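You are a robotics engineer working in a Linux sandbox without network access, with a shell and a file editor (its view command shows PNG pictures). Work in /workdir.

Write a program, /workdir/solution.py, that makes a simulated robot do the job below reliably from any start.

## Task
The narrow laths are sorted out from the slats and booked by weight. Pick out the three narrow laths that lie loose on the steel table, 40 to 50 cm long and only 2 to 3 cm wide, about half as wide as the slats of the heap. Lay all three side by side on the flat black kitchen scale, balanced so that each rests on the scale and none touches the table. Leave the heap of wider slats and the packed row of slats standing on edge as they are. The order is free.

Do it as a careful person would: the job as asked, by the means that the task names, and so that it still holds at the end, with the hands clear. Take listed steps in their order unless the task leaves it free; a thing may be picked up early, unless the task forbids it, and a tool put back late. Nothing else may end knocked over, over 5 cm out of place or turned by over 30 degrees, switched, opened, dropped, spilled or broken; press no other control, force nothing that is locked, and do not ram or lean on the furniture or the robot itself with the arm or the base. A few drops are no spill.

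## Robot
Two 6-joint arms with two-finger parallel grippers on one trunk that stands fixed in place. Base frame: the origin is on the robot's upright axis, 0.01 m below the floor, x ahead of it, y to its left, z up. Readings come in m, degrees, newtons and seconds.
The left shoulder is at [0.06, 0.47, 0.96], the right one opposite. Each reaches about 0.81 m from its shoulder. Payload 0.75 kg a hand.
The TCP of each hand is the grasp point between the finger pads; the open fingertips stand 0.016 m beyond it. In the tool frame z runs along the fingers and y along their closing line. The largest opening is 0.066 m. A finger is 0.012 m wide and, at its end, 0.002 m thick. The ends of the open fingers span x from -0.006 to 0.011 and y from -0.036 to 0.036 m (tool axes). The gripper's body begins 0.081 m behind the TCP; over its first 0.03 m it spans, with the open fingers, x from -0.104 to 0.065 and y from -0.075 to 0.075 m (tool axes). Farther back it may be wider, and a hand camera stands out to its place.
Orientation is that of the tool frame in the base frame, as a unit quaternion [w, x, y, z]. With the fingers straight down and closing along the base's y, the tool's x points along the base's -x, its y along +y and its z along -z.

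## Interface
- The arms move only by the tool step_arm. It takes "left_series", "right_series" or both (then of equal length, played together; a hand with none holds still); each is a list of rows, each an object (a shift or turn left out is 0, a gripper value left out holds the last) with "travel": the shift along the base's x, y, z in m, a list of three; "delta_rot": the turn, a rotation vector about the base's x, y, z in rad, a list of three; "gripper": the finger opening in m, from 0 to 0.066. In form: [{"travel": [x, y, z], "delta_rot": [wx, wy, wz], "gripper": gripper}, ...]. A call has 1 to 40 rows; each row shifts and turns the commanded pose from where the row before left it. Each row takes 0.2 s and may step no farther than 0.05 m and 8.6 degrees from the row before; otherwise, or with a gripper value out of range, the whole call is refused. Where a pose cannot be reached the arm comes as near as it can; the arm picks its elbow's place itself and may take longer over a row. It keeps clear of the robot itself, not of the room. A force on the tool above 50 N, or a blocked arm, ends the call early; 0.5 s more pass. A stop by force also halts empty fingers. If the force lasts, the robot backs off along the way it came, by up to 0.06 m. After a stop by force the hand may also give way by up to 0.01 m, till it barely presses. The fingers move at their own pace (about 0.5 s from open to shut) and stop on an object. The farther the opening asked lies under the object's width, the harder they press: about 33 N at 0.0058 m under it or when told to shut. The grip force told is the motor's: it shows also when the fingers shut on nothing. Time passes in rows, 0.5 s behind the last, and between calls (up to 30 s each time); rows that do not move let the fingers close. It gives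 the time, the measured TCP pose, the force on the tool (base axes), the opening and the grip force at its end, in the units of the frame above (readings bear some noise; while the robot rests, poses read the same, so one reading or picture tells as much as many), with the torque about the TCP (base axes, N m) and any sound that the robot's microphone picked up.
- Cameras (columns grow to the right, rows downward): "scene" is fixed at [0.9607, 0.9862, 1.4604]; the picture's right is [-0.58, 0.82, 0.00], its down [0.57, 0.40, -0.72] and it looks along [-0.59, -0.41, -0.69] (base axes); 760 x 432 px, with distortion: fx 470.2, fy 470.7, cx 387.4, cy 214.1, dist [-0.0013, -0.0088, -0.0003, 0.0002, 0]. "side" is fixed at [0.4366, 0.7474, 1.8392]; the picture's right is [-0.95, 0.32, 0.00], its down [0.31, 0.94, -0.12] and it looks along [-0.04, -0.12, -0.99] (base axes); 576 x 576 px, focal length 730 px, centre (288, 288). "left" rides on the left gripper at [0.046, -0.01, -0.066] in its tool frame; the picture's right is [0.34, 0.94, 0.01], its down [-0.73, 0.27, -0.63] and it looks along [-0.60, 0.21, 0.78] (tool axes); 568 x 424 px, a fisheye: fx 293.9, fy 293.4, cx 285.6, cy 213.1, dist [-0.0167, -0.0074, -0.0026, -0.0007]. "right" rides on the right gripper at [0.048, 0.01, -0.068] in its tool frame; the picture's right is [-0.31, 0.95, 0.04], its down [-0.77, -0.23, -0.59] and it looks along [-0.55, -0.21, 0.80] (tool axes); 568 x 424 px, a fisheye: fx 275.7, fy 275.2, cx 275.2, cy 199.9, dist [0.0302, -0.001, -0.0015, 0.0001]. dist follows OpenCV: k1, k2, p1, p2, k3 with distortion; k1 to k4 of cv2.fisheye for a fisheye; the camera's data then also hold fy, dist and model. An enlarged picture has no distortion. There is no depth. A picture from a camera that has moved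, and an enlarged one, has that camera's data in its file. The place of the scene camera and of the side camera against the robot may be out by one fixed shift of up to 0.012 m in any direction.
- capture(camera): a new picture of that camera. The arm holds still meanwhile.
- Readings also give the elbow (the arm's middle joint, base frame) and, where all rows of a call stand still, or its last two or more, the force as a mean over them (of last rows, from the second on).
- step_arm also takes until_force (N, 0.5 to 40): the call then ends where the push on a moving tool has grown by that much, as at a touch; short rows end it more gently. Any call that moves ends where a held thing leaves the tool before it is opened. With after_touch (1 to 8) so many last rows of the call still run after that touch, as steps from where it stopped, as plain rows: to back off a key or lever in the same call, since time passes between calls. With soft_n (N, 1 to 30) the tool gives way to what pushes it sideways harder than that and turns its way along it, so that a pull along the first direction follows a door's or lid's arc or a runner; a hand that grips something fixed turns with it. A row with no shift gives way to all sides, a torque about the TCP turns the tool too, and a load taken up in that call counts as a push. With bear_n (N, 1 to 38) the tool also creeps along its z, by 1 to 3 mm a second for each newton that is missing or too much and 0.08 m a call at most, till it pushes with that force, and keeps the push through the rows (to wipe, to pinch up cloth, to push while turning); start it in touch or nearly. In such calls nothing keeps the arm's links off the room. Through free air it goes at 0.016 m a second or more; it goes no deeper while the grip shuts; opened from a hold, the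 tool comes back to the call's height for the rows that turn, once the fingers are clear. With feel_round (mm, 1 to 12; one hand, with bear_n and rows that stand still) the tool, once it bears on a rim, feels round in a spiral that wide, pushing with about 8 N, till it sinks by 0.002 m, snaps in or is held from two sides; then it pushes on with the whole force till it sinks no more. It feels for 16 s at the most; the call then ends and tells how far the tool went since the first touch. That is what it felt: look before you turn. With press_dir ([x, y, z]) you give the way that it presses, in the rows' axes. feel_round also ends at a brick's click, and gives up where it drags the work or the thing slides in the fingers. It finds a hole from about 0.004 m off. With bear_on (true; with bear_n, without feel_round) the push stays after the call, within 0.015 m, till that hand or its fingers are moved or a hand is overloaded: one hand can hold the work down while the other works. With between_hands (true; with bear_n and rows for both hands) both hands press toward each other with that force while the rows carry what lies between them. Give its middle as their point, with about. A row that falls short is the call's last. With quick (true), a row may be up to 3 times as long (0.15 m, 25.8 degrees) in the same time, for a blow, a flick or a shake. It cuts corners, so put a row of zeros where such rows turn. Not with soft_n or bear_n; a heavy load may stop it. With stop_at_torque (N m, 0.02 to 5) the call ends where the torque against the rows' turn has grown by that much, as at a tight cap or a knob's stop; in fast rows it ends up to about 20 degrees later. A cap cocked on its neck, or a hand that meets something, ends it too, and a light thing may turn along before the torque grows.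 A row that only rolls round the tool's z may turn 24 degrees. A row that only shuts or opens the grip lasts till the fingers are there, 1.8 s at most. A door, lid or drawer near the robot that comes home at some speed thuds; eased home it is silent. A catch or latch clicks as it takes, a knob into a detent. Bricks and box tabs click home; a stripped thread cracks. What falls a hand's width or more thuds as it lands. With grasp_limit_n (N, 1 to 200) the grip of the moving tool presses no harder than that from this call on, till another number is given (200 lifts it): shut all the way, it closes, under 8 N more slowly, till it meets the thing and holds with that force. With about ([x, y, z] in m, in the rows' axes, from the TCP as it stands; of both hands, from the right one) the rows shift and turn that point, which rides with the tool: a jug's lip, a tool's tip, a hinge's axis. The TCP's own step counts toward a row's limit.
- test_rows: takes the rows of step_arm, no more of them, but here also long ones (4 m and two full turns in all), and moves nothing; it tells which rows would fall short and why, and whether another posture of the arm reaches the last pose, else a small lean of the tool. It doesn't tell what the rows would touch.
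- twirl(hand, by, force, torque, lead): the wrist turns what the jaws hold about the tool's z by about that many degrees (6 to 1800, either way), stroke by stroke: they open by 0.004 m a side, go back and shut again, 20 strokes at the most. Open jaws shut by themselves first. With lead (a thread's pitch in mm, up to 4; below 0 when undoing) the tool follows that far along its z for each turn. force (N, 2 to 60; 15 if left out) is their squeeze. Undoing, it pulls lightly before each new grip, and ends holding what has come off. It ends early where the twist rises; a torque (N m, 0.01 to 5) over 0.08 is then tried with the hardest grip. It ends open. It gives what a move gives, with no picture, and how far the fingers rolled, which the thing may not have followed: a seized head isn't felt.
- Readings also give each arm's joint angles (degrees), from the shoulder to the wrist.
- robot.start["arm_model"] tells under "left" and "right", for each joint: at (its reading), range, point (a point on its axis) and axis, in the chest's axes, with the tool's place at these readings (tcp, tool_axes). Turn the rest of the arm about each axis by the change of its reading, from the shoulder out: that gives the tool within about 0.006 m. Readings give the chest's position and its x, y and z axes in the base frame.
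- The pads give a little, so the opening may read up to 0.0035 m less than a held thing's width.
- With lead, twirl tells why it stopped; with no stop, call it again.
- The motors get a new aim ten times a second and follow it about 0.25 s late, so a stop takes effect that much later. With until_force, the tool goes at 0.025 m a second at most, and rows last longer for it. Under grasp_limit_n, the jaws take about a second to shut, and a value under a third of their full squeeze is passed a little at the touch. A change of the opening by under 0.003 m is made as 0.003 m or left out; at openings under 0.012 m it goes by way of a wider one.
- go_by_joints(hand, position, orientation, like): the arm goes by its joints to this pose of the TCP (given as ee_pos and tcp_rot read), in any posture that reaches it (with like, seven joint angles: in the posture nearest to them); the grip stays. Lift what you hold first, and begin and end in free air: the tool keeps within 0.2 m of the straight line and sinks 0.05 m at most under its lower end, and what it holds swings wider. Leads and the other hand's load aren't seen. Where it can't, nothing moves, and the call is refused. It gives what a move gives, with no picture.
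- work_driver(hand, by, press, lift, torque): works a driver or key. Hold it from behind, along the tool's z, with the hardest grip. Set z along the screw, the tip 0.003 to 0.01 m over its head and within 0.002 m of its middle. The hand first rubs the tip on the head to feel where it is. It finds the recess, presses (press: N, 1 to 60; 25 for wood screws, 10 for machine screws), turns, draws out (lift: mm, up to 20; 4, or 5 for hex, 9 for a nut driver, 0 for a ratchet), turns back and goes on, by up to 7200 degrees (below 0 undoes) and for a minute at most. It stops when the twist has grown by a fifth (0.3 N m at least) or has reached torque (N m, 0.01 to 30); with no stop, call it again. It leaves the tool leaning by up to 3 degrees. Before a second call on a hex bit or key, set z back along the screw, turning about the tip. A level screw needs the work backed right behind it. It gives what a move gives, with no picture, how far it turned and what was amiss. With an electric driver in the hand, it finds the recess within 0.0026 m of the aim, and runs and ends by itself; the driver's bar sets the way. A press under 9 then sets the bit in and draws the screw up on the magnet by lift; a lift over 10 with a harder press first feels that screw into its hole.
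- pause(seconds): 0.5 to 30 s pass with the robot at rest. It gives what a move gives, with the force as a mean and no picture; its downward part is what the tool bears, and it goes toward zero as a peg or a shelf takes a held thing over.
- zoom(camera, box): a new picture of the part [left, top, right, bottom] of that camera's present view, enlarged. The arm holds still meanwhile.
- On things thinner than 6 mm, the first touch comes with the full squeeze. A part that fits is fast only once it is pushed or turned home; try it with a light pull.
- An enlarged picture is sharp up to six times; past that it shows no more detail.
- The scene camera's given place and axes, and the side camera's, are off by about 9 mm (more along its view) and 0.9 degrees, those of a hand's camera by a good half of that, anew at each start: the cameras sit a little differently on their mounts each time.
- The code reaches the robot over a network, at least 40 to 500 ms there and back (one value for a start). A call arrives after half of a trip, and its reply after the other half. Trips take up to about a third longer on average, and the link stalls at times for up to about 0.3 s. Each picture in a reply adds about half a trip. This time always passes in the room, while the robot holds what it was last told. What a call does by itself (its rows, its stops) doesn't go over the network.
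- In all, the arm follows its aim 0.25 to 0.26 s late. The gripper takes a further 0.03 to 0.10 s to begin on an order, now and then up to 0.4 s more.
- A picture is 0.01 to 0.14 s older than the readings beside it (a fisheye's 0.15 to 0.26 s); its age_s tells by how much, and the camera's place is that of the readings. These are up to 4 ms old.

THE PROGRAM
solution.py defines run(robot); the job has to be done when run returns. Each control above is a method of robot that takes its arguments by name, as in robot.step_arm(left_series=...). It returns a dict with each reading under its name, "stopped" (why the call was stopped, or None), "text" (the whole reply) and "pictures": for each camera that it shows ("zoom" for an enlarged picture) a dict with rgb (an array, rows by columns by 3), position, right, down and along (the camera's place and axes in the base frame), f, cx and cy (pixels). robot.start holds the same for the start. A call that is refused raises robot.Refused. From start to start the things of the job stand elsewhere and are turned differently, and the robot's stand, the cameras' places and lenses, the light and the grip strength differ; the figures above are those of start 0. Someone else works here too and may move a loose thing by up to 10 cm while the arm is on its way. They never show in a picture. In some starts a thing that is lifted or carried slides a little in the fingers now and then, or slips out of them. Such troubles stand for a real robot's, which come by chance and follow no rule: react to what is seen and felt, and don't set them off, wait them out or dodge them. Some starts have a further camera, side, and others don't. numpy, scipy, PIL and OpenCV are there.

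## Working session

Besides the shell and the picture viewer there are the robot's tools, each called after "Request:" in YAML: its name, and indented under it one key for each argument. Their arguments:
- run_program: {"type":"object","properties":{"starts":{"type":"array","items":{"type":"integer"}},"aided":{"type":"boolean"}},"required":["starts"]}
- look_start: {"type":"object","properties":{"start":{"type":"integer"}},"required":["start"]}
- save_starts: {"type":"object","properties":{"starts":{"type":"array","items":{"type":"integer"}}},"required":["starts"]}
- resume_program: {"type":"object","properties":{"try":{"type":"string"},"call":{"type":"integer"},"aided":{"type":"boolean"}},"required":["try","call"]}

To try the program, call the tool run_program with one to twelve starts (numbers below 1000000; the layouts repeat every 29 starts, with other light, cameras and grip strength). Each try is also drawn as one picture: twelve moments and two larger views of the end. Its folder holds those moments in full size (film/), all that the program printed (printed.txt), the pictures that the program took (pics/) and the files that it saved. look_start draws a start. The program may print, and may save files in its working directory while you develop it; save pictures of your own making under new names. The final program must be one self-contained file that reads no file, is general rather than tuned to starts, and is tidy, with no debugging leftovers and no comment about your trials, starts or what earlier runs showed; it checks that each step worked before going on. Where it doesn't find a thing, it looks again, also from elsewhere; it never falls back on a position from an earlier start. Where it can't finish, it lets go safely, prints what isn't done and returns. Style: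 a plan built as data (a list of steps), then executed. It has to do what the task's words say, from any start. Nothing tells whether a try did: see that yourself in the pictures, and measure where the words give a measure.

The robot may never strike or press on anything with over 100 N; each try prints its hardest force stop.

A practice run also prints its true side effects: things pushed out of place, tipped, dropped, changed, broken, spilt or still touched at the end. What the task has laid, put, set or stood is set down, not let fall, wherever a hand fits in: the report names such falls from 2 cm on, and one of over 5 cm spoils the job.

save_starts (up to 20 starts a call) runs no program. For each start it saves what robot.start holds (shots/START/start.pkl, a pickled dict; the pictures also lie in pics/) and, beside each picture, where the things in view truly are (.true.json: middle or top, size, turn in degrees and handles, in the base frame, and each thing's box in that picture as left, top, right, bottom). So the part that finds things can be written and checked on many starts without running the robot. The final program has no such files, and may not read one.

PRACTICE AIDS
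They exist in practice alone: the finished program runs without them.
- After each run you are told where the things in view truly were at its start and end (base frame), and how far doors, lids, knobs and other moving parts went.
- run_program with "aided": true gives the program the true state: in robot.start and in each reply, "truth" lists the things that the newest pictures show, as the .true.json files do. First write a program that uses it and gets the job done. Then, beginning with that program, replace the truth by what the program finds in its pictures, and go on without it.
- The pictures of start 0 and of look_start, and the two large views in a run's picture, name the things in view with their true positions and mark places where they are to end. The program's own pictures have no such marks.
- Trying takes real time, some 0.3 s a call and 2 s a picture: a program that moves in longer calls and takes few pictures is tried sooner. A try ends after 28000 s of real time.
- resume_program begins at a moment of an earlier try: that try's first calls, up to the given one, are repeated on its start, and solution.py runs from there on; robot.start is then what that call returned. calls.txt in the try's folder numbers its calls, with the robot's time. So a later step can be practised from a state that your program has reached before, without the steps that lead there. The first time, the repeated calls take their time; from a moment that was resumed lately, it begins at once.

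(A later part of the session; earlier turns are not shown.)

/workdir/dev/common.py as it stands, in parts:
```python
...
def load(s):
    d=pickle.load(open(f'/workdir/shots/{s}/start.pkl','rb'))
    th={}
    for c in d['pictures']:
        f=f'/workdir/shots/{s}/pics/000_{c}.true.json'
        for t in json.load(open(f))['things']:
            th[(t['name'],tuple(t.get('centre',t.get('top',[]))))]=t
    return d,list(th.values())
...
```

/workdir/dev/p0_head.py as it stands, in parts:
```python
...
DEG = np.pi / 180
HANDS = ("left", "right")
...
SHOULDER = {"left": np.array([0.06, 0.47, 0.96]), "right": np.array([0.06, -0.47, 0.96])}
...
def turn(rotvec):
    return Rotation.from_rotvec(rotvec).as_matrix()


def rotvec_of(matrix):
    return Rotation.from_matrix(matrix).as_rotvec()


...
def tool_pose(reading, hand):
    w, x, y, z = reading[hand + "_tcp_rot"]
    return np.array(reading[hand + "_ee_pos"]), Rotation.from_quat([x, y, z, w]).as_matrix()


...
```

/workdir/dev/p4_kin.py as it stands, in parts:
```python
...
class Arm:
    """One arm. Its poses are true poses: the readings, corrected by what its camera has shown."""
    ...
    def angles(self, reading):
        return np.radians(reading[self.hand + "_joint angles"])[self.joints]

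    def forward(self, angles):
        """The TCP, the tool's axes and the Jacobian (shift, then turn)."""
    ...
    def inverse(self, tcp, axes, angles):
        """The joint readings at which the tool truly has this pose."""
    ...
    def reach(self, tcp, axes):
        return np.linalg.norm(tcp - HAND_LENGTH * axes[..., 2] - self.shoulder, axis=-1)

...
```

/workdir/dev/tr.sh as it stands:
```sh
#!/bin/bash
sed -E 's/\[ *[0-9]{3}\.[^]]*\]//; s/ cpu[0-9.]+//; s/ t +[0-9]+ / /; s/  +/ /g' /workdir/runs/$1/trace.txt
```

```bash
cd /workdir/dev; cat lib.py common.py t16.py; bash tr.sh 007_start15 | head -60
```

```text
import sys; sys.path.insert(0,'/workdir/dev')
from common import *
import time
for f in sorted(glob.glob('/workdir/dev/p[0-9]_*.py')): exec(compile(open(f).read(),f,'exec'))
np.set_printoptions(precision=4,suppress=True,linewidth=200)
def draw(view,things,k=1.0,mask=True):
    im=np.ascontiguousarray(view.picture['rgb']).copy()
    if mask: im[view.usable<0.5]=(im[view.usable<0.5]*0.6+np.array([40,0,40])).astype('uint8')
    im=cv2.resize(im,None,fx=k,fy=k,interpolation=cv2.INTER_CUBIC)
    for o in outlines_of([view],things):
        o.search(2.5)
        for p,s,kd in zip(view.project(o.points),o.strengths,o.kinds):
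            cv2.circle(im,tuple((((p+0.5)*k-0.5)*4).round().astype(int).tolist()),6,((0,255,0) if kd!=1 else (0,120,255)) if s>0.35 else (255,0,0),-1,cv2.LINE_AA,2)
    return im
def true_things(th):
    sc=[t for t in th if t['name']=='kitchen scale'][0]
    table=Estimate([sc['foot_top_z'][0]],0.0004)
    out=[Scale(table,[*sc['centre'][:2],0,(sc['yaw']+90)*DEG,0,0],(0.22,0.17,0.018),[4e-4,4e-4,1e-5,.3*DEG,1e-5,1e-5,1e-4,1e-4,1e-4])]
    for t in sorted([t for t in th if t['name']=='narrow lath'],key=lambda t:(t['size'][1],t['size'][0])):
        out.append(Lath(table,[*t['centre'][:2],t['centre'][2]-t['size'][2]/2-table.value[0],half_turn(t['yaw']*DEG),0,0],t['size'],[4e-4,4e-4,5e-4,.3*DEG,.2*DEG,.3*DEG,4e-4,4e-4,4e-4]))
    return table,out
import pickle, json, glob, os, numpy as np, cv2
def load(s):
    d=pickle.load(open(f'/workdir/shots/{s}/start.pkl','rb'))
    th={}
    for c in d['pictures']:
        f=f'/workdir/shots/{s}/pics/000_{c}.true.json'
        for t in json.load(open(f))['things']:
            th[(t['name'],tuple(t.get('centre',t.get('top',[]))))]=t
    return d,list(th.values())
def loadlog(run):
    return pickle.load(open((glob.glob(f'/workdir/runs/{run}*log.pkl')+glob.glob(f'/workdir/runs/{run}*/log.pkl'))[0],'rb'))
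def sheet(ims,cols,w,name='/workdir/dev/v.png',labels=None):
    h=int(w*ims[0].shape[0]/ims[0].shape[1]); out=[]
    for i,im in enumerate(ims):
        k=min(w/im.shape[1],h/im.shape[0]); t=np.zeros((h,w,3),np.uint8)
        a=cv2.resize(im,(min(w,int(im.shape[1]*k)),min(h,int(im.shape[0]*k))),interpolation=cv2.INTER_AREA); t[:a.shape[0],:a.shape[1]]=a[:,:,::-1]
        if labels is not None: cv2.putText(t,str(labels[i]),(4,18),0,0.6,(0,255,255),2)
        out.append(t)
    while len(out)%cols: out.append(np.zeros((h,w,3),np.uint8))
    cv2.imwrite(name,np.vstack([np.hstack(out[i:i+cols]) for i in range(0,len(out),cols)]))
from lib import *
class B: pass
for s in range(29):
    d,th=load(s); table,T=true_things(th); b=B(); b.scale=T[0]; b.laths=T[1:]
    v=View(d['pictures']['side'],Estimate(np.zeros(6),[.012]*3+[1*DEG]*3)); [v.blank_arm(d,h) for h in HANDS]; register(v,T,v.error.sigma); fit([v],T,[v.error])
    g=Ground([v],T); t=time.time()
    M=Planner(b,g,HANDS,[]).moves()
    print('%2d e%.2f %.1fs'%(s,g.edge,time.time()-t),' | '.join('%s %s d%.2f p%2d r%3d %s'%('ABC'[T.index(m.lath)-1],m.grasp.hand[0],m.grasp.back,round(m.grasp.pitch/DEG),round(m.grasp.roll/DEG),' '.join('%d'%x for x in (m.spot*(1000,1000,1000,1/DEG)).round())) for m in M))
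survey # 18 F25 tab-2
 C ( -58 -179 0 -6.6) p-0.1 r-0.8 TRUE ( -56 -176 1 -7.0) tilt 0
 A ( 15 170 -0 -25.8) p-0.1 r 1.7 TRUE ( 14 167 1 -26.0) tilt 0
 B ( -20 -130 0 -4.4) p-0.1 r-0.3 TRUE ( -18 -128 0 -4.0) tilt 0
 PLAN A left d0.03 p20 r 0 ( -10 64 18 0.0)
 PLAN B right d0.15 p35 r 7 ( -50 25 18 0.0)
 PLAN C right d0.12 p35 r 5 ( -50 -17 18 0.0)
hover # 24 F24 l r0.498 z 90 w66.0 tab+2 A ( 15 169 0 -25.7) p-0.0 r 2.1 TRUE ( 14 167 1 -26.0) tilt 0
 GONE A [(1.0, 94)]
straddle # 27 F 7 l r0.485 z 53 w44.9 tab+2 A ( 13 166 0 -25.6) p-0.0 r 1.5 TRUE ( 14 167 1 -26.0) tilt 0
Setback at straddle: the lath is not where it was expected
recover # 30 F 9 l r0.506 z134 w66.0 tab+2 A ( 13 166 0 -25.6) p-0.0 r 1.5 TRUE ( 14 167 1 -26.0) tilt 0
survey # 44 F24 tab+2
 C ( -58 -178 1 -6.6) p-0.1 r-1.1 TRUE ( -56 -176 1 -7.0) tilt 0
 B ( -20 -129 1 -4.4) p-0.2 r-0.6 TRUE ( -18 -128 0 -4.0) tilt 0
 A ( 15 169 -0 -25.9) p-0.1 r 1.6 TRUE ( 14 167 1 -26.0) tilt 0
 PLAN B right d0.15 p35 r 7 ( -50 25 17 0.0)
 PLAN C right d0.12 p35 r 5 ( -50 -17 17 0.0)
 PLAN A left d0.03 p20 r 0 ( -10 64 17 0.0)
hover # 50 F21 r r0.498 z 99 w66.0 tab+2 B ( -20 -130 1 -4.4) p-0.1 r-0.9 TRUE ( -18 -128 0 -4.0) tilt 0
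straddle # 56 F10 r r0.488 z 25 w38.0 tab+2 B ( -20 -130 1 -4.4) p-0.1 r-0.9 TRUE ( -18 -128 0 -4.0) tilt 0
grip # 57 F10 r r0.488 z 24 w27.4 tab+2 B ( -20 -130 1 -4.4) p-0.1 r-0.9 TRUE ( -19 -130 2 -4.0) tilt 7
lift # 73 F23 r r0.471 z 65 w27.4 tab+1 B ( -20 -124 26 -2.9) p 6.6 r 7.9 TRUE ( -17 -125 25 -3.0) tilt 10
Setback at lift: the lath hangs too low in this grasp
recover # 81 F17 r r0.467 z105 w66.0 tab+1 B ( -19 -128 0 -4.3) p 0.0 r 0.0 TRUE ( -19 -129 0 -4.0) tilt 0
survey # 96 F22 tab+1
 C ( -57 -187 0 -4.4) p-0.1 r-0.7 TRUE ( -56 -186 1 -4.0) tilt 0
 B ( -19 -130 1 -4.3) p-0.1 r-0.4 TRUE ( -19 -129 0 -4.0) tilt 0
 A ( 15 169 -0 -25.8) p-0.1 r 2.9 TRUE ( 14 167 1 -26.0) tilt 0
 PLAN B right d0.17 p35 r 5 ( -50 25 18 0.0)
 PLAN C right d0.12 p35 r 5 ( -50 -17 18 0.0)
 PLAN A left d0.03 p20 r 0 ( -10 65 18 0.0)
hover #102 F19 r r0.490 z 94 w66.0 tab+1 B ( -20 -130 1 -4.2) p-0.1 r-0.6 TRUE ( -19 -129 0 -4.0) tilt 0
straddle #108 F12 r r0.480 z 22 w51.2 tab+1 B ( -19 -130 1 -4.2) p-0.0 r-0.6 TRUE ( -19 -129 0 -4.0) tilt 0
grip #109 F 5 r r0.480 z 22 w27.4 tab+1 B ( -19 -130 1 -4.2) p-0.0 r-0.6 TRUE ( -18 -131 1 -4.0) tilt 4
lift #125 F23 r r0.468 z 63 w27.4 tab+1 B ( -19 -125 32 -3.5) p 3.6 r 5.3 TRUE ( -18 -126 24 -4.0) tilt 8
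Setback at lift: the lath hangs too low in this grasp
recover #133 F18 r r0.468 z103 w66.0 tab+1 B ( -18 -133 0 -4.8) p 0.0 r 0.0 TRUE ( -17 -134 0 -5.0) tilt 0
survey #148 F24 tab+1
 C ( -57 -187 0 -4.4) p-0.0 r-0.5 TRUE ( -56 -186 1 -4.0) tilt 0
 B ( -17 -135 1 -5.1) p-0.1 r-0.2 TRUE ( -17 -134 0 -5.0) tilt 0
 A ( 15 169 0 -25.8) p-0.1 r 3.1 TRUE ( 14 167 1 -26.0) tilt 0
 PLAN B right d0.13 p35 r 10 ( -60 25 18 0.0)
 PLAN C right d0.12 p35 r 5 ( -50 -17 18 0.0)
 PLAN A left d0.03 p20 r 0 ( -10 65 18 0.0)
hover #154 F24 r r0.509 z 97 w66.0 tab+1 B ( -17 -135 1 -5.0) p-0.0 r-0.4 TRUE ( -17 -134 0 -5.0) tilt 0
 GONE C [(0.93, 80)]
straddle #160 F23 r r0.496 z 23 w48.2 tab+1 B ( -17 -135 1 -4.9) p-0.0 r-0.4 TRUE ( -17 -134 0 -5.0) tilt 0
grip #161 F10 r r0.498 z 22 w27.4 tab+1 B ( -17 -135 1 -4.9) p-0.0 r-0.4 TRUE ( -15 -137 3 -5.0) tilt 10
lift #177 F23 r r0.476 z 60 w27.4 tab+1 B ( -18 -129 26 -3.1) p 6.5 r10.2 TRUE ( -16 -130 26 -3.0) tilt 12
Setback at lift: the lath hangs too low in this grasp
recover #186 F19 r r0.471 z 99 w66.0 tab+1 B ( -17 -133 0 -4.6) p 0.0 r 0.0 TRUE ( -15 -133 0 -4.0) tilt 0
survey #201 F23 tab+1
 B ( -16 -135 1 -4.4) p-0.1 r-0.3 TRUE ( -15 -133 0 -4.0) tilt 0
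 A ( 15 169 0 -25.9) p-0.1 r 3.3 TRUE ( 14 167 1 -26.0) tilt 0
 C ( -57 -188 0 -4.3) p-0.0 r-0.9 TRUE ( -56 -186 1 -4.0) tilt 0
 PLAN B right d0.11 p25 r 0 (-116 -120 0 -4.4)
 PLAN B left d0.10 p35 r -7 ( 0 26 18 0.0)
 PLAN A left d0.03 p20 r 0 ( -10 65 18 0.0)
 PLAN C right d0.12 p35 r 5 ( -50 -17 18 0.0)
```

```bash
cd /workdir/dev; bash tr.sh 007_start22; ls /workdir/runs/007_start22; head -30 /workdir/runs/007_start22/calls.txt
```

```text
survey # 18 F24 tab-2
 A ( -71 136 1 10.0) p-0.3 r-0.1 TRUE ( -70 136 1 10.0) tilt 0
 B ( -10 -138 0 9.9) p-0.3 r-0.1 TRUE ( -9 -137 0 10.0) tilt 0
 C ( -16 -203 -0 11.4) p-0.2 r-1.4 TRUE ( -15 -201 1 11.0) tilt 0
 PLAN A left d0.04 p25 r 0 ( -20 65 18 0.0)
 PLAN B right d0.07 p15 r 0 (-110 -138 0 2.9)
 PLAN B left d0.09 p35 r -5 ( -20 25 18 0.0)
 PLAN C right d0.03 p10 r 0 ( -96 -143 0 -2.6)
 PLAN C left d0.09 p35 r -2 ( -60 -17 18 0.0)
hover # 24 F22 l r0.499 z 96 w66.0 tab+1 A ( -70 136 1 10.0) p-0.3 r-0.2 TRUE ( -70 136 1 10.0) tilt 0
 GONE A [(1.0, 86)]
straddle # 27 F 8 l r0.490 z 59 w44.9 tab+2 A ( -70 135 1 9.8) p-0.3 r-0.2 TRUE ( -70 136 1 10.0) tilt 0
Setback at straddle: the lath is not where it was expected
recover # 30 F10 l r0.508 z136 w66.0 tab+2 A ( -70 135 1 9.8) p-0.3 r-0.2 TRUE ( -70 136 1 10.0) tilt 0
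survey # 44 F22 tab+2
 B ( -10 -137 1 9.9) p-0.3 r-0.2 TRUE ( -9 -137 0 10.0) tilt 0
 C ( -16 -202 -0 11.4) p-0.2 r-2.0 TRUE ( -15 -201 1 11.0) tilt 0
 A ( -71 136 1 10.1) p-0.3 r-0.2 TRUE ( -70 136 1 10.0) tilt 0
 PLAN B right d0.07 p15 r 0 (-110 -137 0 2.9)
 PLAN B left d0.09 p35 r -5 ( -30 25 18 0.0)
 PLAN C right d0.03 p10 r 0 ( -96 -142 0 -2.6)
 PLAN C left d0.09 p35 r -2 ( -60 -17 18 0.0)
 PLAN A left d0.04 p25 r 0 ( -20 65 18 0.0)
hover # 50 F21 r r0.565 z 92 w66.0 tab+1 B ( -9 -138 0 10.0) p-0.3 r-0.4 TRUE ( -9 -137 0 10.0) tilt 0
 GONE C [(0.99, 86)]
straddle # 55 F12 r r0.549 z 19 w50.3 tab+1 B ( -9 -140 0 9.7) p-0.3 r-0.4 TRUE ( -9 -137 0 10.0) tilt 0
grip # 56 F17 r r0.549 z 19 w27.2 tab+1 B ( -9 -140 0 9.7) p-0.3 r-0.4 TRUE ( -10 -136 0 10.0) tilt 0
lift # 62 F16 r r0.554 z 36 w27.2 tab+1 B ( -8 -139 18 9.6) p 0.1 r-0.2 TRUE ( -8 -138 17 9.0) tilt 1
carry # 67 F22 r r0.509 z 45 w27.2 tab+1 B (-112 -139 27 3.3) p-0.4 r-1.4 TRUE (-110 -137 28 3.0) tilt 0
lower # 69 F 6 r r0.505 z 20 w27.2 tab+1 B (-112 -139 27 3.3) p-0.4 r-1.4 TRUE (-107 -136 2 2.0) tilt 2
release # 77 F11 r r0.520 z100 w66.0 tab+1 B (-109 -136 -0 2.6) p-0.1 r-0.6 TRUE (-107 -135 0 3.0) tilt 0
hover # 85 F23 l r0.569 z 98 w66.0 tab+1 B (-109 -136 -0 2.6) p-0.1 r-1.0 TRUE (-107 -135 0 3.0) tilt 0
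straddle # 90 F 9 l r0.560 z 24 w51.0 tab+1 B (-108 -138 -1 2.2) p-0.1 r-1.0 TRUE (-107 -135 0 3.0) tilt 0
grip # 91 F 7 l r0.560 z 24 w27.5 tab+1 B (-108 -138 -1 2.2) p-0.1 r-1.0 TRUE (-106 -134 1 3.0) tilt 2
lift # 97 F31 l r0.562 z 65 w27.5 tab+1 B (-107 -137 40 2.1) p 0.7 r-5.3 TRUE (-106 -134 39 2.0) tilt 3
carry #102 F23 l r0.490 z 68 w27.5 tab+1 B ( -29 27 43 0.4) p 0.0 r-4.2 TRUE ( -28 28 43 0.0) tilt 3
lower #104 F 7 l r0.484 z 44 w27.5 tab+1 B ( -29 27 43 0.4) p 0.0 r-4.2 TRUE ( -28 29 20 0.0) tilt 5
release #112 F10 l r0.499 z128 w65.6 tab+1 B ( -29 27 19 0.4) p-0.2 r-0.2 TRUE ( -28 28 18 0.0) tilt 0
hover #112 F 0 r r0.464 z377 w66.0 tab+1 C ( -16 -204 -0 11.5) p-0.3 r-2.0 TRUE ( -15 -201 1 11.0) tilt 0
Setback at hover: the lath is not where it was expected
recover #112 F 0 r r0.464 z377 w66.0 tab+1 C ( -16 -204 -0 11.5) p-0.3 r-2.0 TRUE ( -15 -201 1 11.0) tilt 0
survey #126 F22 tab+1
 B ( -28 27 18 0.4) p-0.3 r 0.1 TRUE ( -28 28 18 0.0) tilt 0
 A ( -70 136 1 10.0) p-0.4 r 0.1 TRUE ( -70 136 1 10.0) tilt 0
 C ( -16 -202 0 11.3) p-0.2 r-1.3 TRUE ( -15 -201 1 11.0) tilt 0
 PLAN A left d0.04 p25 r 0 ( -20 65 18 0.0)
 PLAN C right d0.03 p10 r 0 ( -96 -142 0 -2.7)
 PLAN C left d0.09 p35 r -2 ( -60 -17 18 0.0)
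hover #132 F22 l r0.495 z 98 w65.6 tab+1 A ( -70 136 1 10.0) p-0.4 r 0.0 TRUE ( -70 136 1 10.0) tilt 0
straddle #138 F11 l r0.485 z 19 w45.6 tab+1 A ( -71 136 1 9.9) p-0.4 r 0.1 TRUE ( -70 136 1 10.0) tilt 0
grip #139 F 4 l r0.486 z 20 w21.1 tab+1 A ( -71 136 1 9.9) p-0.4 r 0.1 TRUE ( -70 136 1 10.0) tilt 0
lift #144 F11 l r0.490 z 53 w21.1 tab+1 A ( -71 136 34 9.7) p 0.4 r 0.4 TRUE ( -70 136 32 10.0) tilt 1
carry #149 F13 l r0.556 z 53 w21.1 tab+2 A ( -20 64 34 0.4) p 0.6 r 0.9 TRUE ( -18 64 32 0.0) tilt 1
lower #152 F21 l r0.551 z 38 w21.1 tab+2 A ( -20 64 34 0.4) p 0.6 r 0.9 TRUE ( -16 64 19 0.0) tilt 2
release #160 F 9 l r0.564 z117 w66.0 tab+2 A ( -17 66 19 -0.4) p-0.2 r 0.9 TRUE ( -16 65 19 0.0) tilt 0
hover #168 F23 r r0.554 z 91 w66.0 tab+2 C ( -16 -202 0 11.4) p-0.2 r-2.1 TRUE ( -15 -201 1 11.0) tilt 0
straddle #174 F18 r r0.542 z 17 w49.6 tab+2 C ( -16 -200 0 11.3) p-0.2 r-2.1 TRUE ( -15 -201 1 11.0) tilt 0
grip #175 F24 r r0.542 z 17 w27.2 tab+2 C ( -16 -200 0 11.3) p-0.2 r-2.1 TRUE ( -15 -197 1 11.0) tilt 0
lift #181 F10 r r0.545 z 35 w27.2 tab+2 C ( -13 -205 16 9.9) p 0.6 r-2.9 TRUE ( -13 -203 16 10.0) tilt 1
carry #186 F13 r r0.542 z 38 w27.2 tab+2 C ( -95 -142 21 -2.3) p-1.4 r 0.3 TRUE ( -95 -141 22 -2.0) tilt 2
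lower #190 F22 r r0.541 z 18 w27.2 tab+2 C ( -95 -142 21 -2.3) p-1.4 r 0.3 TRUE ( -96 -143 1 -2.0) tilt 1
release #198 F14 r r0.555 z 97 w66.0 tab+3 C ( -97 -144 1 -2.8) p 0.1 r-0.6 TRUE ( -96 -143 1 -2.0) tilt 0
hover #206 F24 l r0.571 z 94 w66.0 tab+3 C ( -97 -143 1 -2.8) p 0.2 r-0.7 TRUE ( -96 -143 1 -2.0) tilt 0
 GONE C [(1.0, 77)]
straddle #209 F 9 l r0.569 z 50 w51.0 tab+3 C ( -97 -146 1 -2.8) p 0.1 r-0.7 TRUE ( -96 -143 1 -2.0) tilt 0
Setback at straddle: the lath is not where it was expected
recover #212 F14 l r0.582 z129 w66.0 tab+3 C ( -97 -146 1 -2.8) p 0.1 r-0.7 TRUE ( -96 -143 1 -2.0) tilt 0
survey #226 F24 tab+3
 B ( -28 24 18 1.3) p-0.5 r 0.2 TRUE ( -28 25 18 1.0) tilt 0
 A ( -16 66 20 -0.3) p-0.2 r 1.4 TRUE ( -16 65 19 0.0) tilt 0
 C ( -97 -144 0 -2.6) p-0.2 r-0.5 TRUE ( -96 -143 1 -2.0) tilt 0
 PLAN C left d0.09 p35 r -2 ( -60 -17 18 1.5)
hover #232 F25 l r0.571 z 92 w66.0 tab+3 C ( -97 -144 -0 -2.6) p-0.2 r-0.6 TRUE ( -96 -143 1 -2.0) tilt 0
straddle #237 F20 l r0.565 z 25 w51.0 tab+3 C ( -97 -147 -0 -3.0) p-0.3 r-0.6 TRUE ( -96 -143 1 -2.0) tilt 0
grip #238 F21 l r0.565 z 25 w27.5 tab+3 C ( -97 -147 -0 -3.0) p-0.3 r-0.6 TRUE ( -96 -142 1 -3.0) tilt 0
lift #243 F11 l r0.569 z 58 w27.5 tab+3 C ( -95 -145 33 -2.7) p 0.1 r-2.0 TRUE ( -94 -143 32 -3.0) tilt 1
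carry #248 F25 l r0.506 z 70 w27.5 tab+3 C ( -57 -15 44 2.0) p-0.1 r-2.1 TRUE ( -56 -15 44 2.0) tilt 2
lower #250 F 8 l r0.499 z 45 w27.5 tab+3 C ( -57 -15 44 2.0) p-0.1 r-2.1 TRUE ( -58 -15 20 1.0) tilt 2
 GONE B [(0.26, 77), (0.36, 73), (0.51, 87)]
release #258 F10 l r0.512 z126 w66.0 tab+3 C ( -60 -16 18 1.0) p-0.3 r-0.5 TRUE ( -58 -15 19 1.0) tilt 0
survey #272 F21 tab+3
 A ( -17 66 19 -0.2) p-0.3 r 1.5 TRUE ( -16 65 19 0.0) tilt 0
 C ( -60 -17 18 1.1) p-0.3 r-0.6 TRUE ( -58 -15 19 1.0) tilt 0
 B ( -23 23 18 -1.4) p-0.2 r-0.2 TRUE ( -28 24 18 -1.0) tilt 0
The three laths lie side by side on the scale.
calls.txt
film
film.png
pics
printed.txt
rec.pkl
solution.py
trace.txt
1 1.5 s step_arm
2 3.9 s step_arm
3 6.9 s step_arm
4 7.0 s capture
5 7.1 s capture
6 10.6 s step_arm
7 11.7 s pause
8 11.7 s capture
9 13.6 s step_arm
10 14.7 s pause
11 14.8 s capture
12 18.1 s step_arm
13 21.5 s step_arm
14 22.6 s pause
15 22.7 s capture
16 26.0 s step_arm
17 26.1 s zoom
18 26.2 s zoom
19 32.2 s step_arm
20 33.8 s step_arm
21 34.9 s pause
22 35.0 s capture
23 35.2 s zoom
24 35.4 s zoom
25 36.8 s step_arm
26 37.9 s pause
27 38.0 s capture
28 39.9 s step_arm
29 41.3 s step_arm
30 42.5 s step_arm
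```

View /workdir/runs/007_start22/film.png

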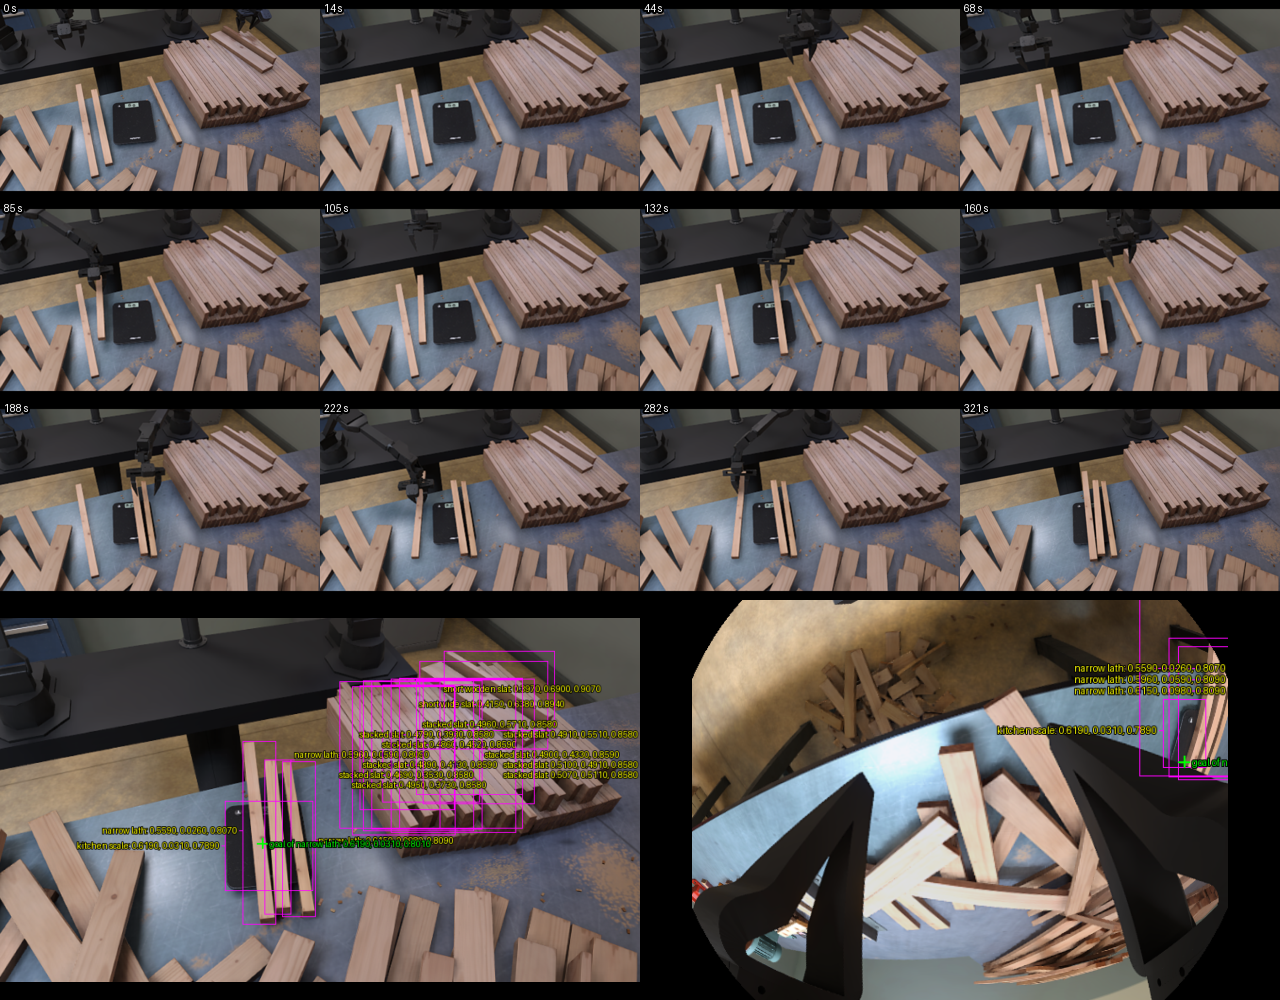

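```bash
cd /workdir/dev; cat > t20.py <<'E'
from lib import *
X={0:[],1:[],2:[],4:[]};Y={0:[],1:[],2:[],4:[]}
for run in sorted(glob.glob('/workdir/runs/007*')):
    log,_=pickle.load(open(run+'/rec.pkl','rb'))
    class L: reading=log[0][2]
    for h in HANDS:
        arm=Arm(L,h); prev=log[0][2]; sign=np.zeros(6); rows=[]
        def lev(r):
            q=arm.angles(r); t,a,J=arm.forward(q); w=t-0.17*a[:,2]; e=np.array(r[h+'_elbow']); s=SHOULDER[h]
            u=(w-s)*(1,1,0); u/=np.linalg.norm(u)
            return np.array([(e-s)@u,(w-e)@u,(t-w)@u]),J[2]
        for name,kw,r in log[1:]:
            if name=='step_arm' and h+'_series' in kw and any('travel' in x for x in kw[h+'_series']):
                q0=arm.angles(prev); t,a,_=arm.forward(q0); qs=[q0]
                for x in kw[h+'_series']:
                    if 'travel' in x:
                        t=t+x['travel']; a=turn(x['delta_rot'])@a; qs.append(arm.inverse(t,a,qs[-1]))
                q1=arm.angles(r); moved=np.abs(q1-q0)>0.25*DEG
                s=np.where(moved,np.sign(qs[-1]-qs[-2]),np.nan)
                rows.append((qs[-1]-q1,s-sign,lev(r)[0]-lev(prev)[0],lev(r)[1]-lev(prev)[1],np.abs(q1-q0).max())); sign=s
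            if name in('step_arm','pause'): prev=r
        out=''
        for j in (1,2):
            A=np.array([[x[1][j],x[3][j]] for x in rows]); y=np.array([x[0][j]/DEG for x in rows]); ok=np.isfinite(A[:,0])&(np.array([x[4] for x in rows])<40*DEG)
            if ok.sum()>12:
                c=np.linalg.lstsq(A[ok],y[ok],rcond=None)[0]; out+=' j%d n%d %s rms %.2f (%.2f)'%(j,ok.sum(),c.round(2),np.std(y[ok]-A[ok]@c),np.std(y[ok]-A[ok][:,0]*c[0]))
            X[j]+=[[x[1][j],*x[2],x[3][j]] for x,o in zip(rows,ok) if o]; Y[j]+=list(y[ok])
        print(run[-8:],h,out)
for j in (1,2):
    A=np.array(X[j]);y=np.array(Y[j])
    for cols in ([0],[0,1,2,3],[0,4]):
        c=np.linalg.lstsq(A[:,cols],y,rcond=None)[0]; print(j,cols,c.round(2),np.std(y-A[:,cols]@c).round(2),np.median(np.abs(y-A[:,cols]@c)).round(2))
E
python t20.py
```

```text
7_start0 left  j1 n35 [ 1.22 13.14] rms 0.48 (0.66) j2 n32 [  0.5  -28.89] rms 0.52 (0.73)
7_start0 right 
7_start1 left  j1 n36 [1.28 2.04] rms 0.51 (0.52) j2 n33 [ 0.39 -7.41] rms 0.95 (0.96)
7_start1 right 
_start15 left  j1 n82 [1.35 3.9 ] rms 0.58 (0.57) j2 n80 [ 0.51 -6.39] rms 1.06 (1.06)
_start15 right  j1 n74 [1.23 4.64] rms 0.51 (0.73) j2 n59 [0.38 5.66] rms 1.10 (1.11)
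_start19 left 
_start19 right  j1 n33 [1.22 4.22] rms 0.59 (0.64) j2 n36 [  0.21 -10.37] rms 0.82 (0.84)
_start20 left  j1 n41 [ 1.26 -0.81] rms 0.55 (0.55) j2 n31 [ 0.66 -2.02] rms 1.22 (1.22)
_start20 right  j1 n53 [ 1.18 -0.57] rms 0.76 (0.76) j2 n37 [  0.96 -52.51] rms 0.74 (1.28)
_start22 left  j1 n47 [ 1.26 -7.42] rms 0.63 (0.69) j2 n40 [ 0.3  11.99] rms 1.26 (1.31)
_start22 right  j1 n19 [1.27 1.1 ] rms 0.71 (0.71) j2 n19 [   0.53 -101.23] rms 0.61 (0.98)
1 [0] [1.14] 0.65 0.32
1 [0, 1, 2, 3] [  1.15  -2.01 -27.48   7.56] 0.52 0.27
1 [0, 4] [1.24 3.67] 0.63 0.29
2 [0] [0.4] 1.09 0.51
2 [0, 1, 2, 3] [  0.55  -8.03  33.62 -17.85] 0.86 0.48
2 [0, 4] [ 0.42 -6.35] 1.09 0.51
```

```bash
cd /workdir/dev; cat > t21.py <<'E'
from lib import *
log,_=pickle.load(open('/workdir/runs/007_start22/rec.pkl','rb'))
class L: reading=log[0][2]
h='left'; arm=Arm(L,h); t,a=tool_pose(L.reading,h)
for i,(name,kw,r) in enumerate(log):
    if name=='step_arm' and h+'_series' in kw:
        for x in kw[h+'_series']:
            if 'travel' in x: t=t+x['travel']; a=turn(x['delta_rot'])@a
        q=arm.angles(r); p,b=tool_pose(r,h); f=arm.forward(q)
        e=np.concatenate([t-p,rotvec_of(a@b.T)])
        if 80<i<160: print(i,len(kw[h+'_series']),'r%.3f z%.3f'%(arm.reach(p,b),p[2]),'cmd-read',((t-p)*1000).round(0),'dq',(np.linalg.solve(f[2],e)/DEG).round(1),'model',((f[0]-p)*1000).round(0),'q',(q/DEG).round(0)[:3])
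E
python t21.py
```

```text
81 5 r0.566 z0.876 cmd-read [ 3. -5.  4.] dq [-0.2 -0.1 -0.2  0.3 -1.4  0.3] model [ 0. -0.  1.] q [66. 50. 53.]
86 3 r0.561 z0.843 cmd-read [ 3. -0. -1.] dq [-0.5 -0.4  0.9  0.7 -1.9 -0.5] model [-0.  0. -0.] q [66. 52. 56.]
89 2 r0.559 z0.830 cmd-read [ 2. -1. -1.] dq [-0.5 -0.2  0.6  0.9 -1.5 -0.5] model [ 1.  0. -0.] q [65. 53. 57.]
90 4 r0.557 z0.802 cmd-read [ 2. -3. -2.] dq [-0.3  0.1  0.2  0.5 -1.6 -0.6] model [-0. -0. -0.] q [65. 55. 57.]
91 2 r0.557 z0.802 cmd-read [ 1. -3. -1.] dq [-0.3  0.   0.1  0.6 -1.4 -0.4] model [ 0. -0.  1.] q [65. 55. 57.]
92 6 r0.561 z0.832 cmd-read [ 4. -7. 36.] dq [-0.3 -3.6  0.7  0.3 -1.3 -0.3] model [-1.  0. -1.] q [65. 53. 56.]
93 2 r0.560 z0.842 cmd-read [ 3. -6. 32.] dq [-0.3 -3.3  0.7  0.6 -1.4 -0.4] model [ 0.  0. -0.] q [65. 52. 56.]
98 12 r0.490 z0.847 cmd-read [ 4. -4. 27.] dq [-0.3 -2.9  0.6  1.  -1.5 -1.3] model [-0. -1. -0.] q [46. 37. 83.]
103 5 r0.484 z0.838 cmd-read [ 1. -3.  0.] dq [-0.1  0.   0.1  0.8 -1.4 -0.9] model [ 0. -0.  1.] q [46. 37. 85.]
104 5 r0.484 z0.823 cmd-read [-0. -5. -0.] dq [-0.   0.1 -0.1  1.3 -1.2 -1.3] model [1. 0. 1.] q [46. 39. 85.]
105 2 r0.484 z0.824 cmd-read [-2. -5. -1.] dq [ 0.   0.2 -0.2  1.9 -1.1 -2. ] model [0. 0. 1.] q [46. 39. 85.]
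106 6 r0.485 z0.852 cmd-read [ 5. -9. 27.] dq [-0.1 -2.2 -0.6  1.6 -1.2 -1.8] model [-0. -0.  1.] q [46. 36. 85.]
107 4 r0.498 z0.906 cmd-read [ 3. -4. 25.] dq [-0.3 -2.4  0.2  1.1 -1.5 -1. ] model [ 1. -0. -0.] q [46. 32. 81.]
108 2 r0.498 z0.906 cmd-read [ 3. -4. 24.] dq [-0.2 -2.4  0.3  0.9 -1.5 -0.8] model [0. 0. 0.] q [46. 32. 81.]
113 5 r0.536 z1.019 cmd-read [-1. -1. 26.] dq [-0.2 -2.3 -0.3  1.3 -0.6 -0.9] model [ 0. -0.  0.] q [46. 27. 66.]
114 9 r0.556 z1.082 cmd-read [-3.  3. 17.] dq [-0.6 -2.3  0.4  1.4 -0.5 -0.4] model [ 0.  0. -0.] q [46. 20. 58.]
117 5 r0.529 z1.069 cmd-read [-3.  3. 13.] dq [-0.5 -2.3  1.6  1.5 -1.3 -1.5] model [ 0. -0. -0.] q [44. 17. 69.]
120 13 r0.452 z1.146 cmd-read [-4.  2.  3.] dq [-0.9 -1.2  0.5  0.6 -0.3 -1. ] model [-0.  0.  1.] q [ -1. -21.  95.]
127 14 r0.541 z1.008 cmd-read [ 1. -3.  1.] dq [-0.1 -0.3  0.4  0.7 -1.3 -0.3] model [ 0. -0.  0.] q [36. 27. 65.]
128 5 r0.494 z0.876 cmd-read [ 2. -1. -4.] dq [-0.5  0.3  0.4  1.3 -1.6 -1.3] model [ 0.  0. -0.] q [36. 32. 82.]
133 3 r0.485 z0.838 cmd-read [ 3. -2. -5.] dq [-0.4  0.7 -0.2  1.1 -1.3 -1.1] model [-0. -1.  0.] q [36. 35. 85.]
136 2 r0.485 z0.827 cmd-read [ 4. -5. -1.] dq [-0.1  0.5 -0.7  0.9 -1.2 -0.5] model [ 0. -0.  0.] q [36. 36. 85.]
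137 4 r0.483 z0.798 cmd-read [ 1. -2. -2.] dq [-0.2  0.3 -0.2  1.2 -0.6 -1.1] model [-0.  0.  0.] q [36. 40. 86.]
138 3 r0.483 z0.798 cmd-read [10. -7. 24.] dq [-0.4 -2.  -0.9  1.3 -0.5 -1.6] model [-0. -0. -0.] q [36. 40. 86.]
139 2 r0.483 z0.798 cmd-read [10. -6. 24.] dq [-0.4 -2.  -0.8  1.3 -0.5 -1.5] model [-0. -0. -0.] q [36. 40. 86.]
140 5 r0.488 z0.831 cmd-read [ 9. -6. 27.] dq [-0.4 -2.4 -0.7  1.3 -0.5 -1.3] model [-0.  0.  0.] q [36. 36. 84.]
145 7 r0.554 z0.832 cmd-read [ 3. -6.  5.] dq [-0.   0.2 -1.3  1.2 -0.1 -1.2] model [ 0.  0. -0.] q [38. 49. 59.]
150 3 r0.549 z0.823 cmd-read [ 3. -2.  2.] dq [-0.4 -0.  -0.3  1.5 -0.8 -1.3] model [-0. -0.  0.] q [38. 49. 61.]
151 3 r0.549 z0.822 cmd-read [ 6. -6. 24.] dq [-0.3 -2.1 -0.1  1.5 -1.  -1.3] model [1. 0. 1.] q [38. 49. 61.]
152 4 r0.548 z0.817 cmd-read [-1. -2. -7.] dq [-0.2  0.6  0.1  1.3 -0.9 -1.2] model [ 0. -0. -0.] q [38. 50. 61.]
153 2 r0.548 z0.818 cmd-read [-1. -2. -7.] dq [-0.2  0.7  0.1  1.5 -0.9 -1.2] model [ 0.  0. -0.] q [38. 50. 61.]
154 6 r0.551 z0.841 cmd-read [ 6. -8. 31.] dq [-0.2 -2.4 -0.9  1.5 -0.3 -1.2] model [0. 0. 0.] q [38. 48. 60.]
155 4 r0.562 z0.896 cmd-read [ 2. -5. 30.] dq [-0.2 -2.6 -0.3  1.5 -0.3 -1.3] model [-0. -0. -1.] q [38. 45. 55.]
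156 2 r0.563 z0.897 cmd-read [ 3. -4. 29.] dq [-0.1 -2.5 -0.2  0.8 -0.3 -0.6] model [-0. -0. -0.] q [38. 45. 55.]
```

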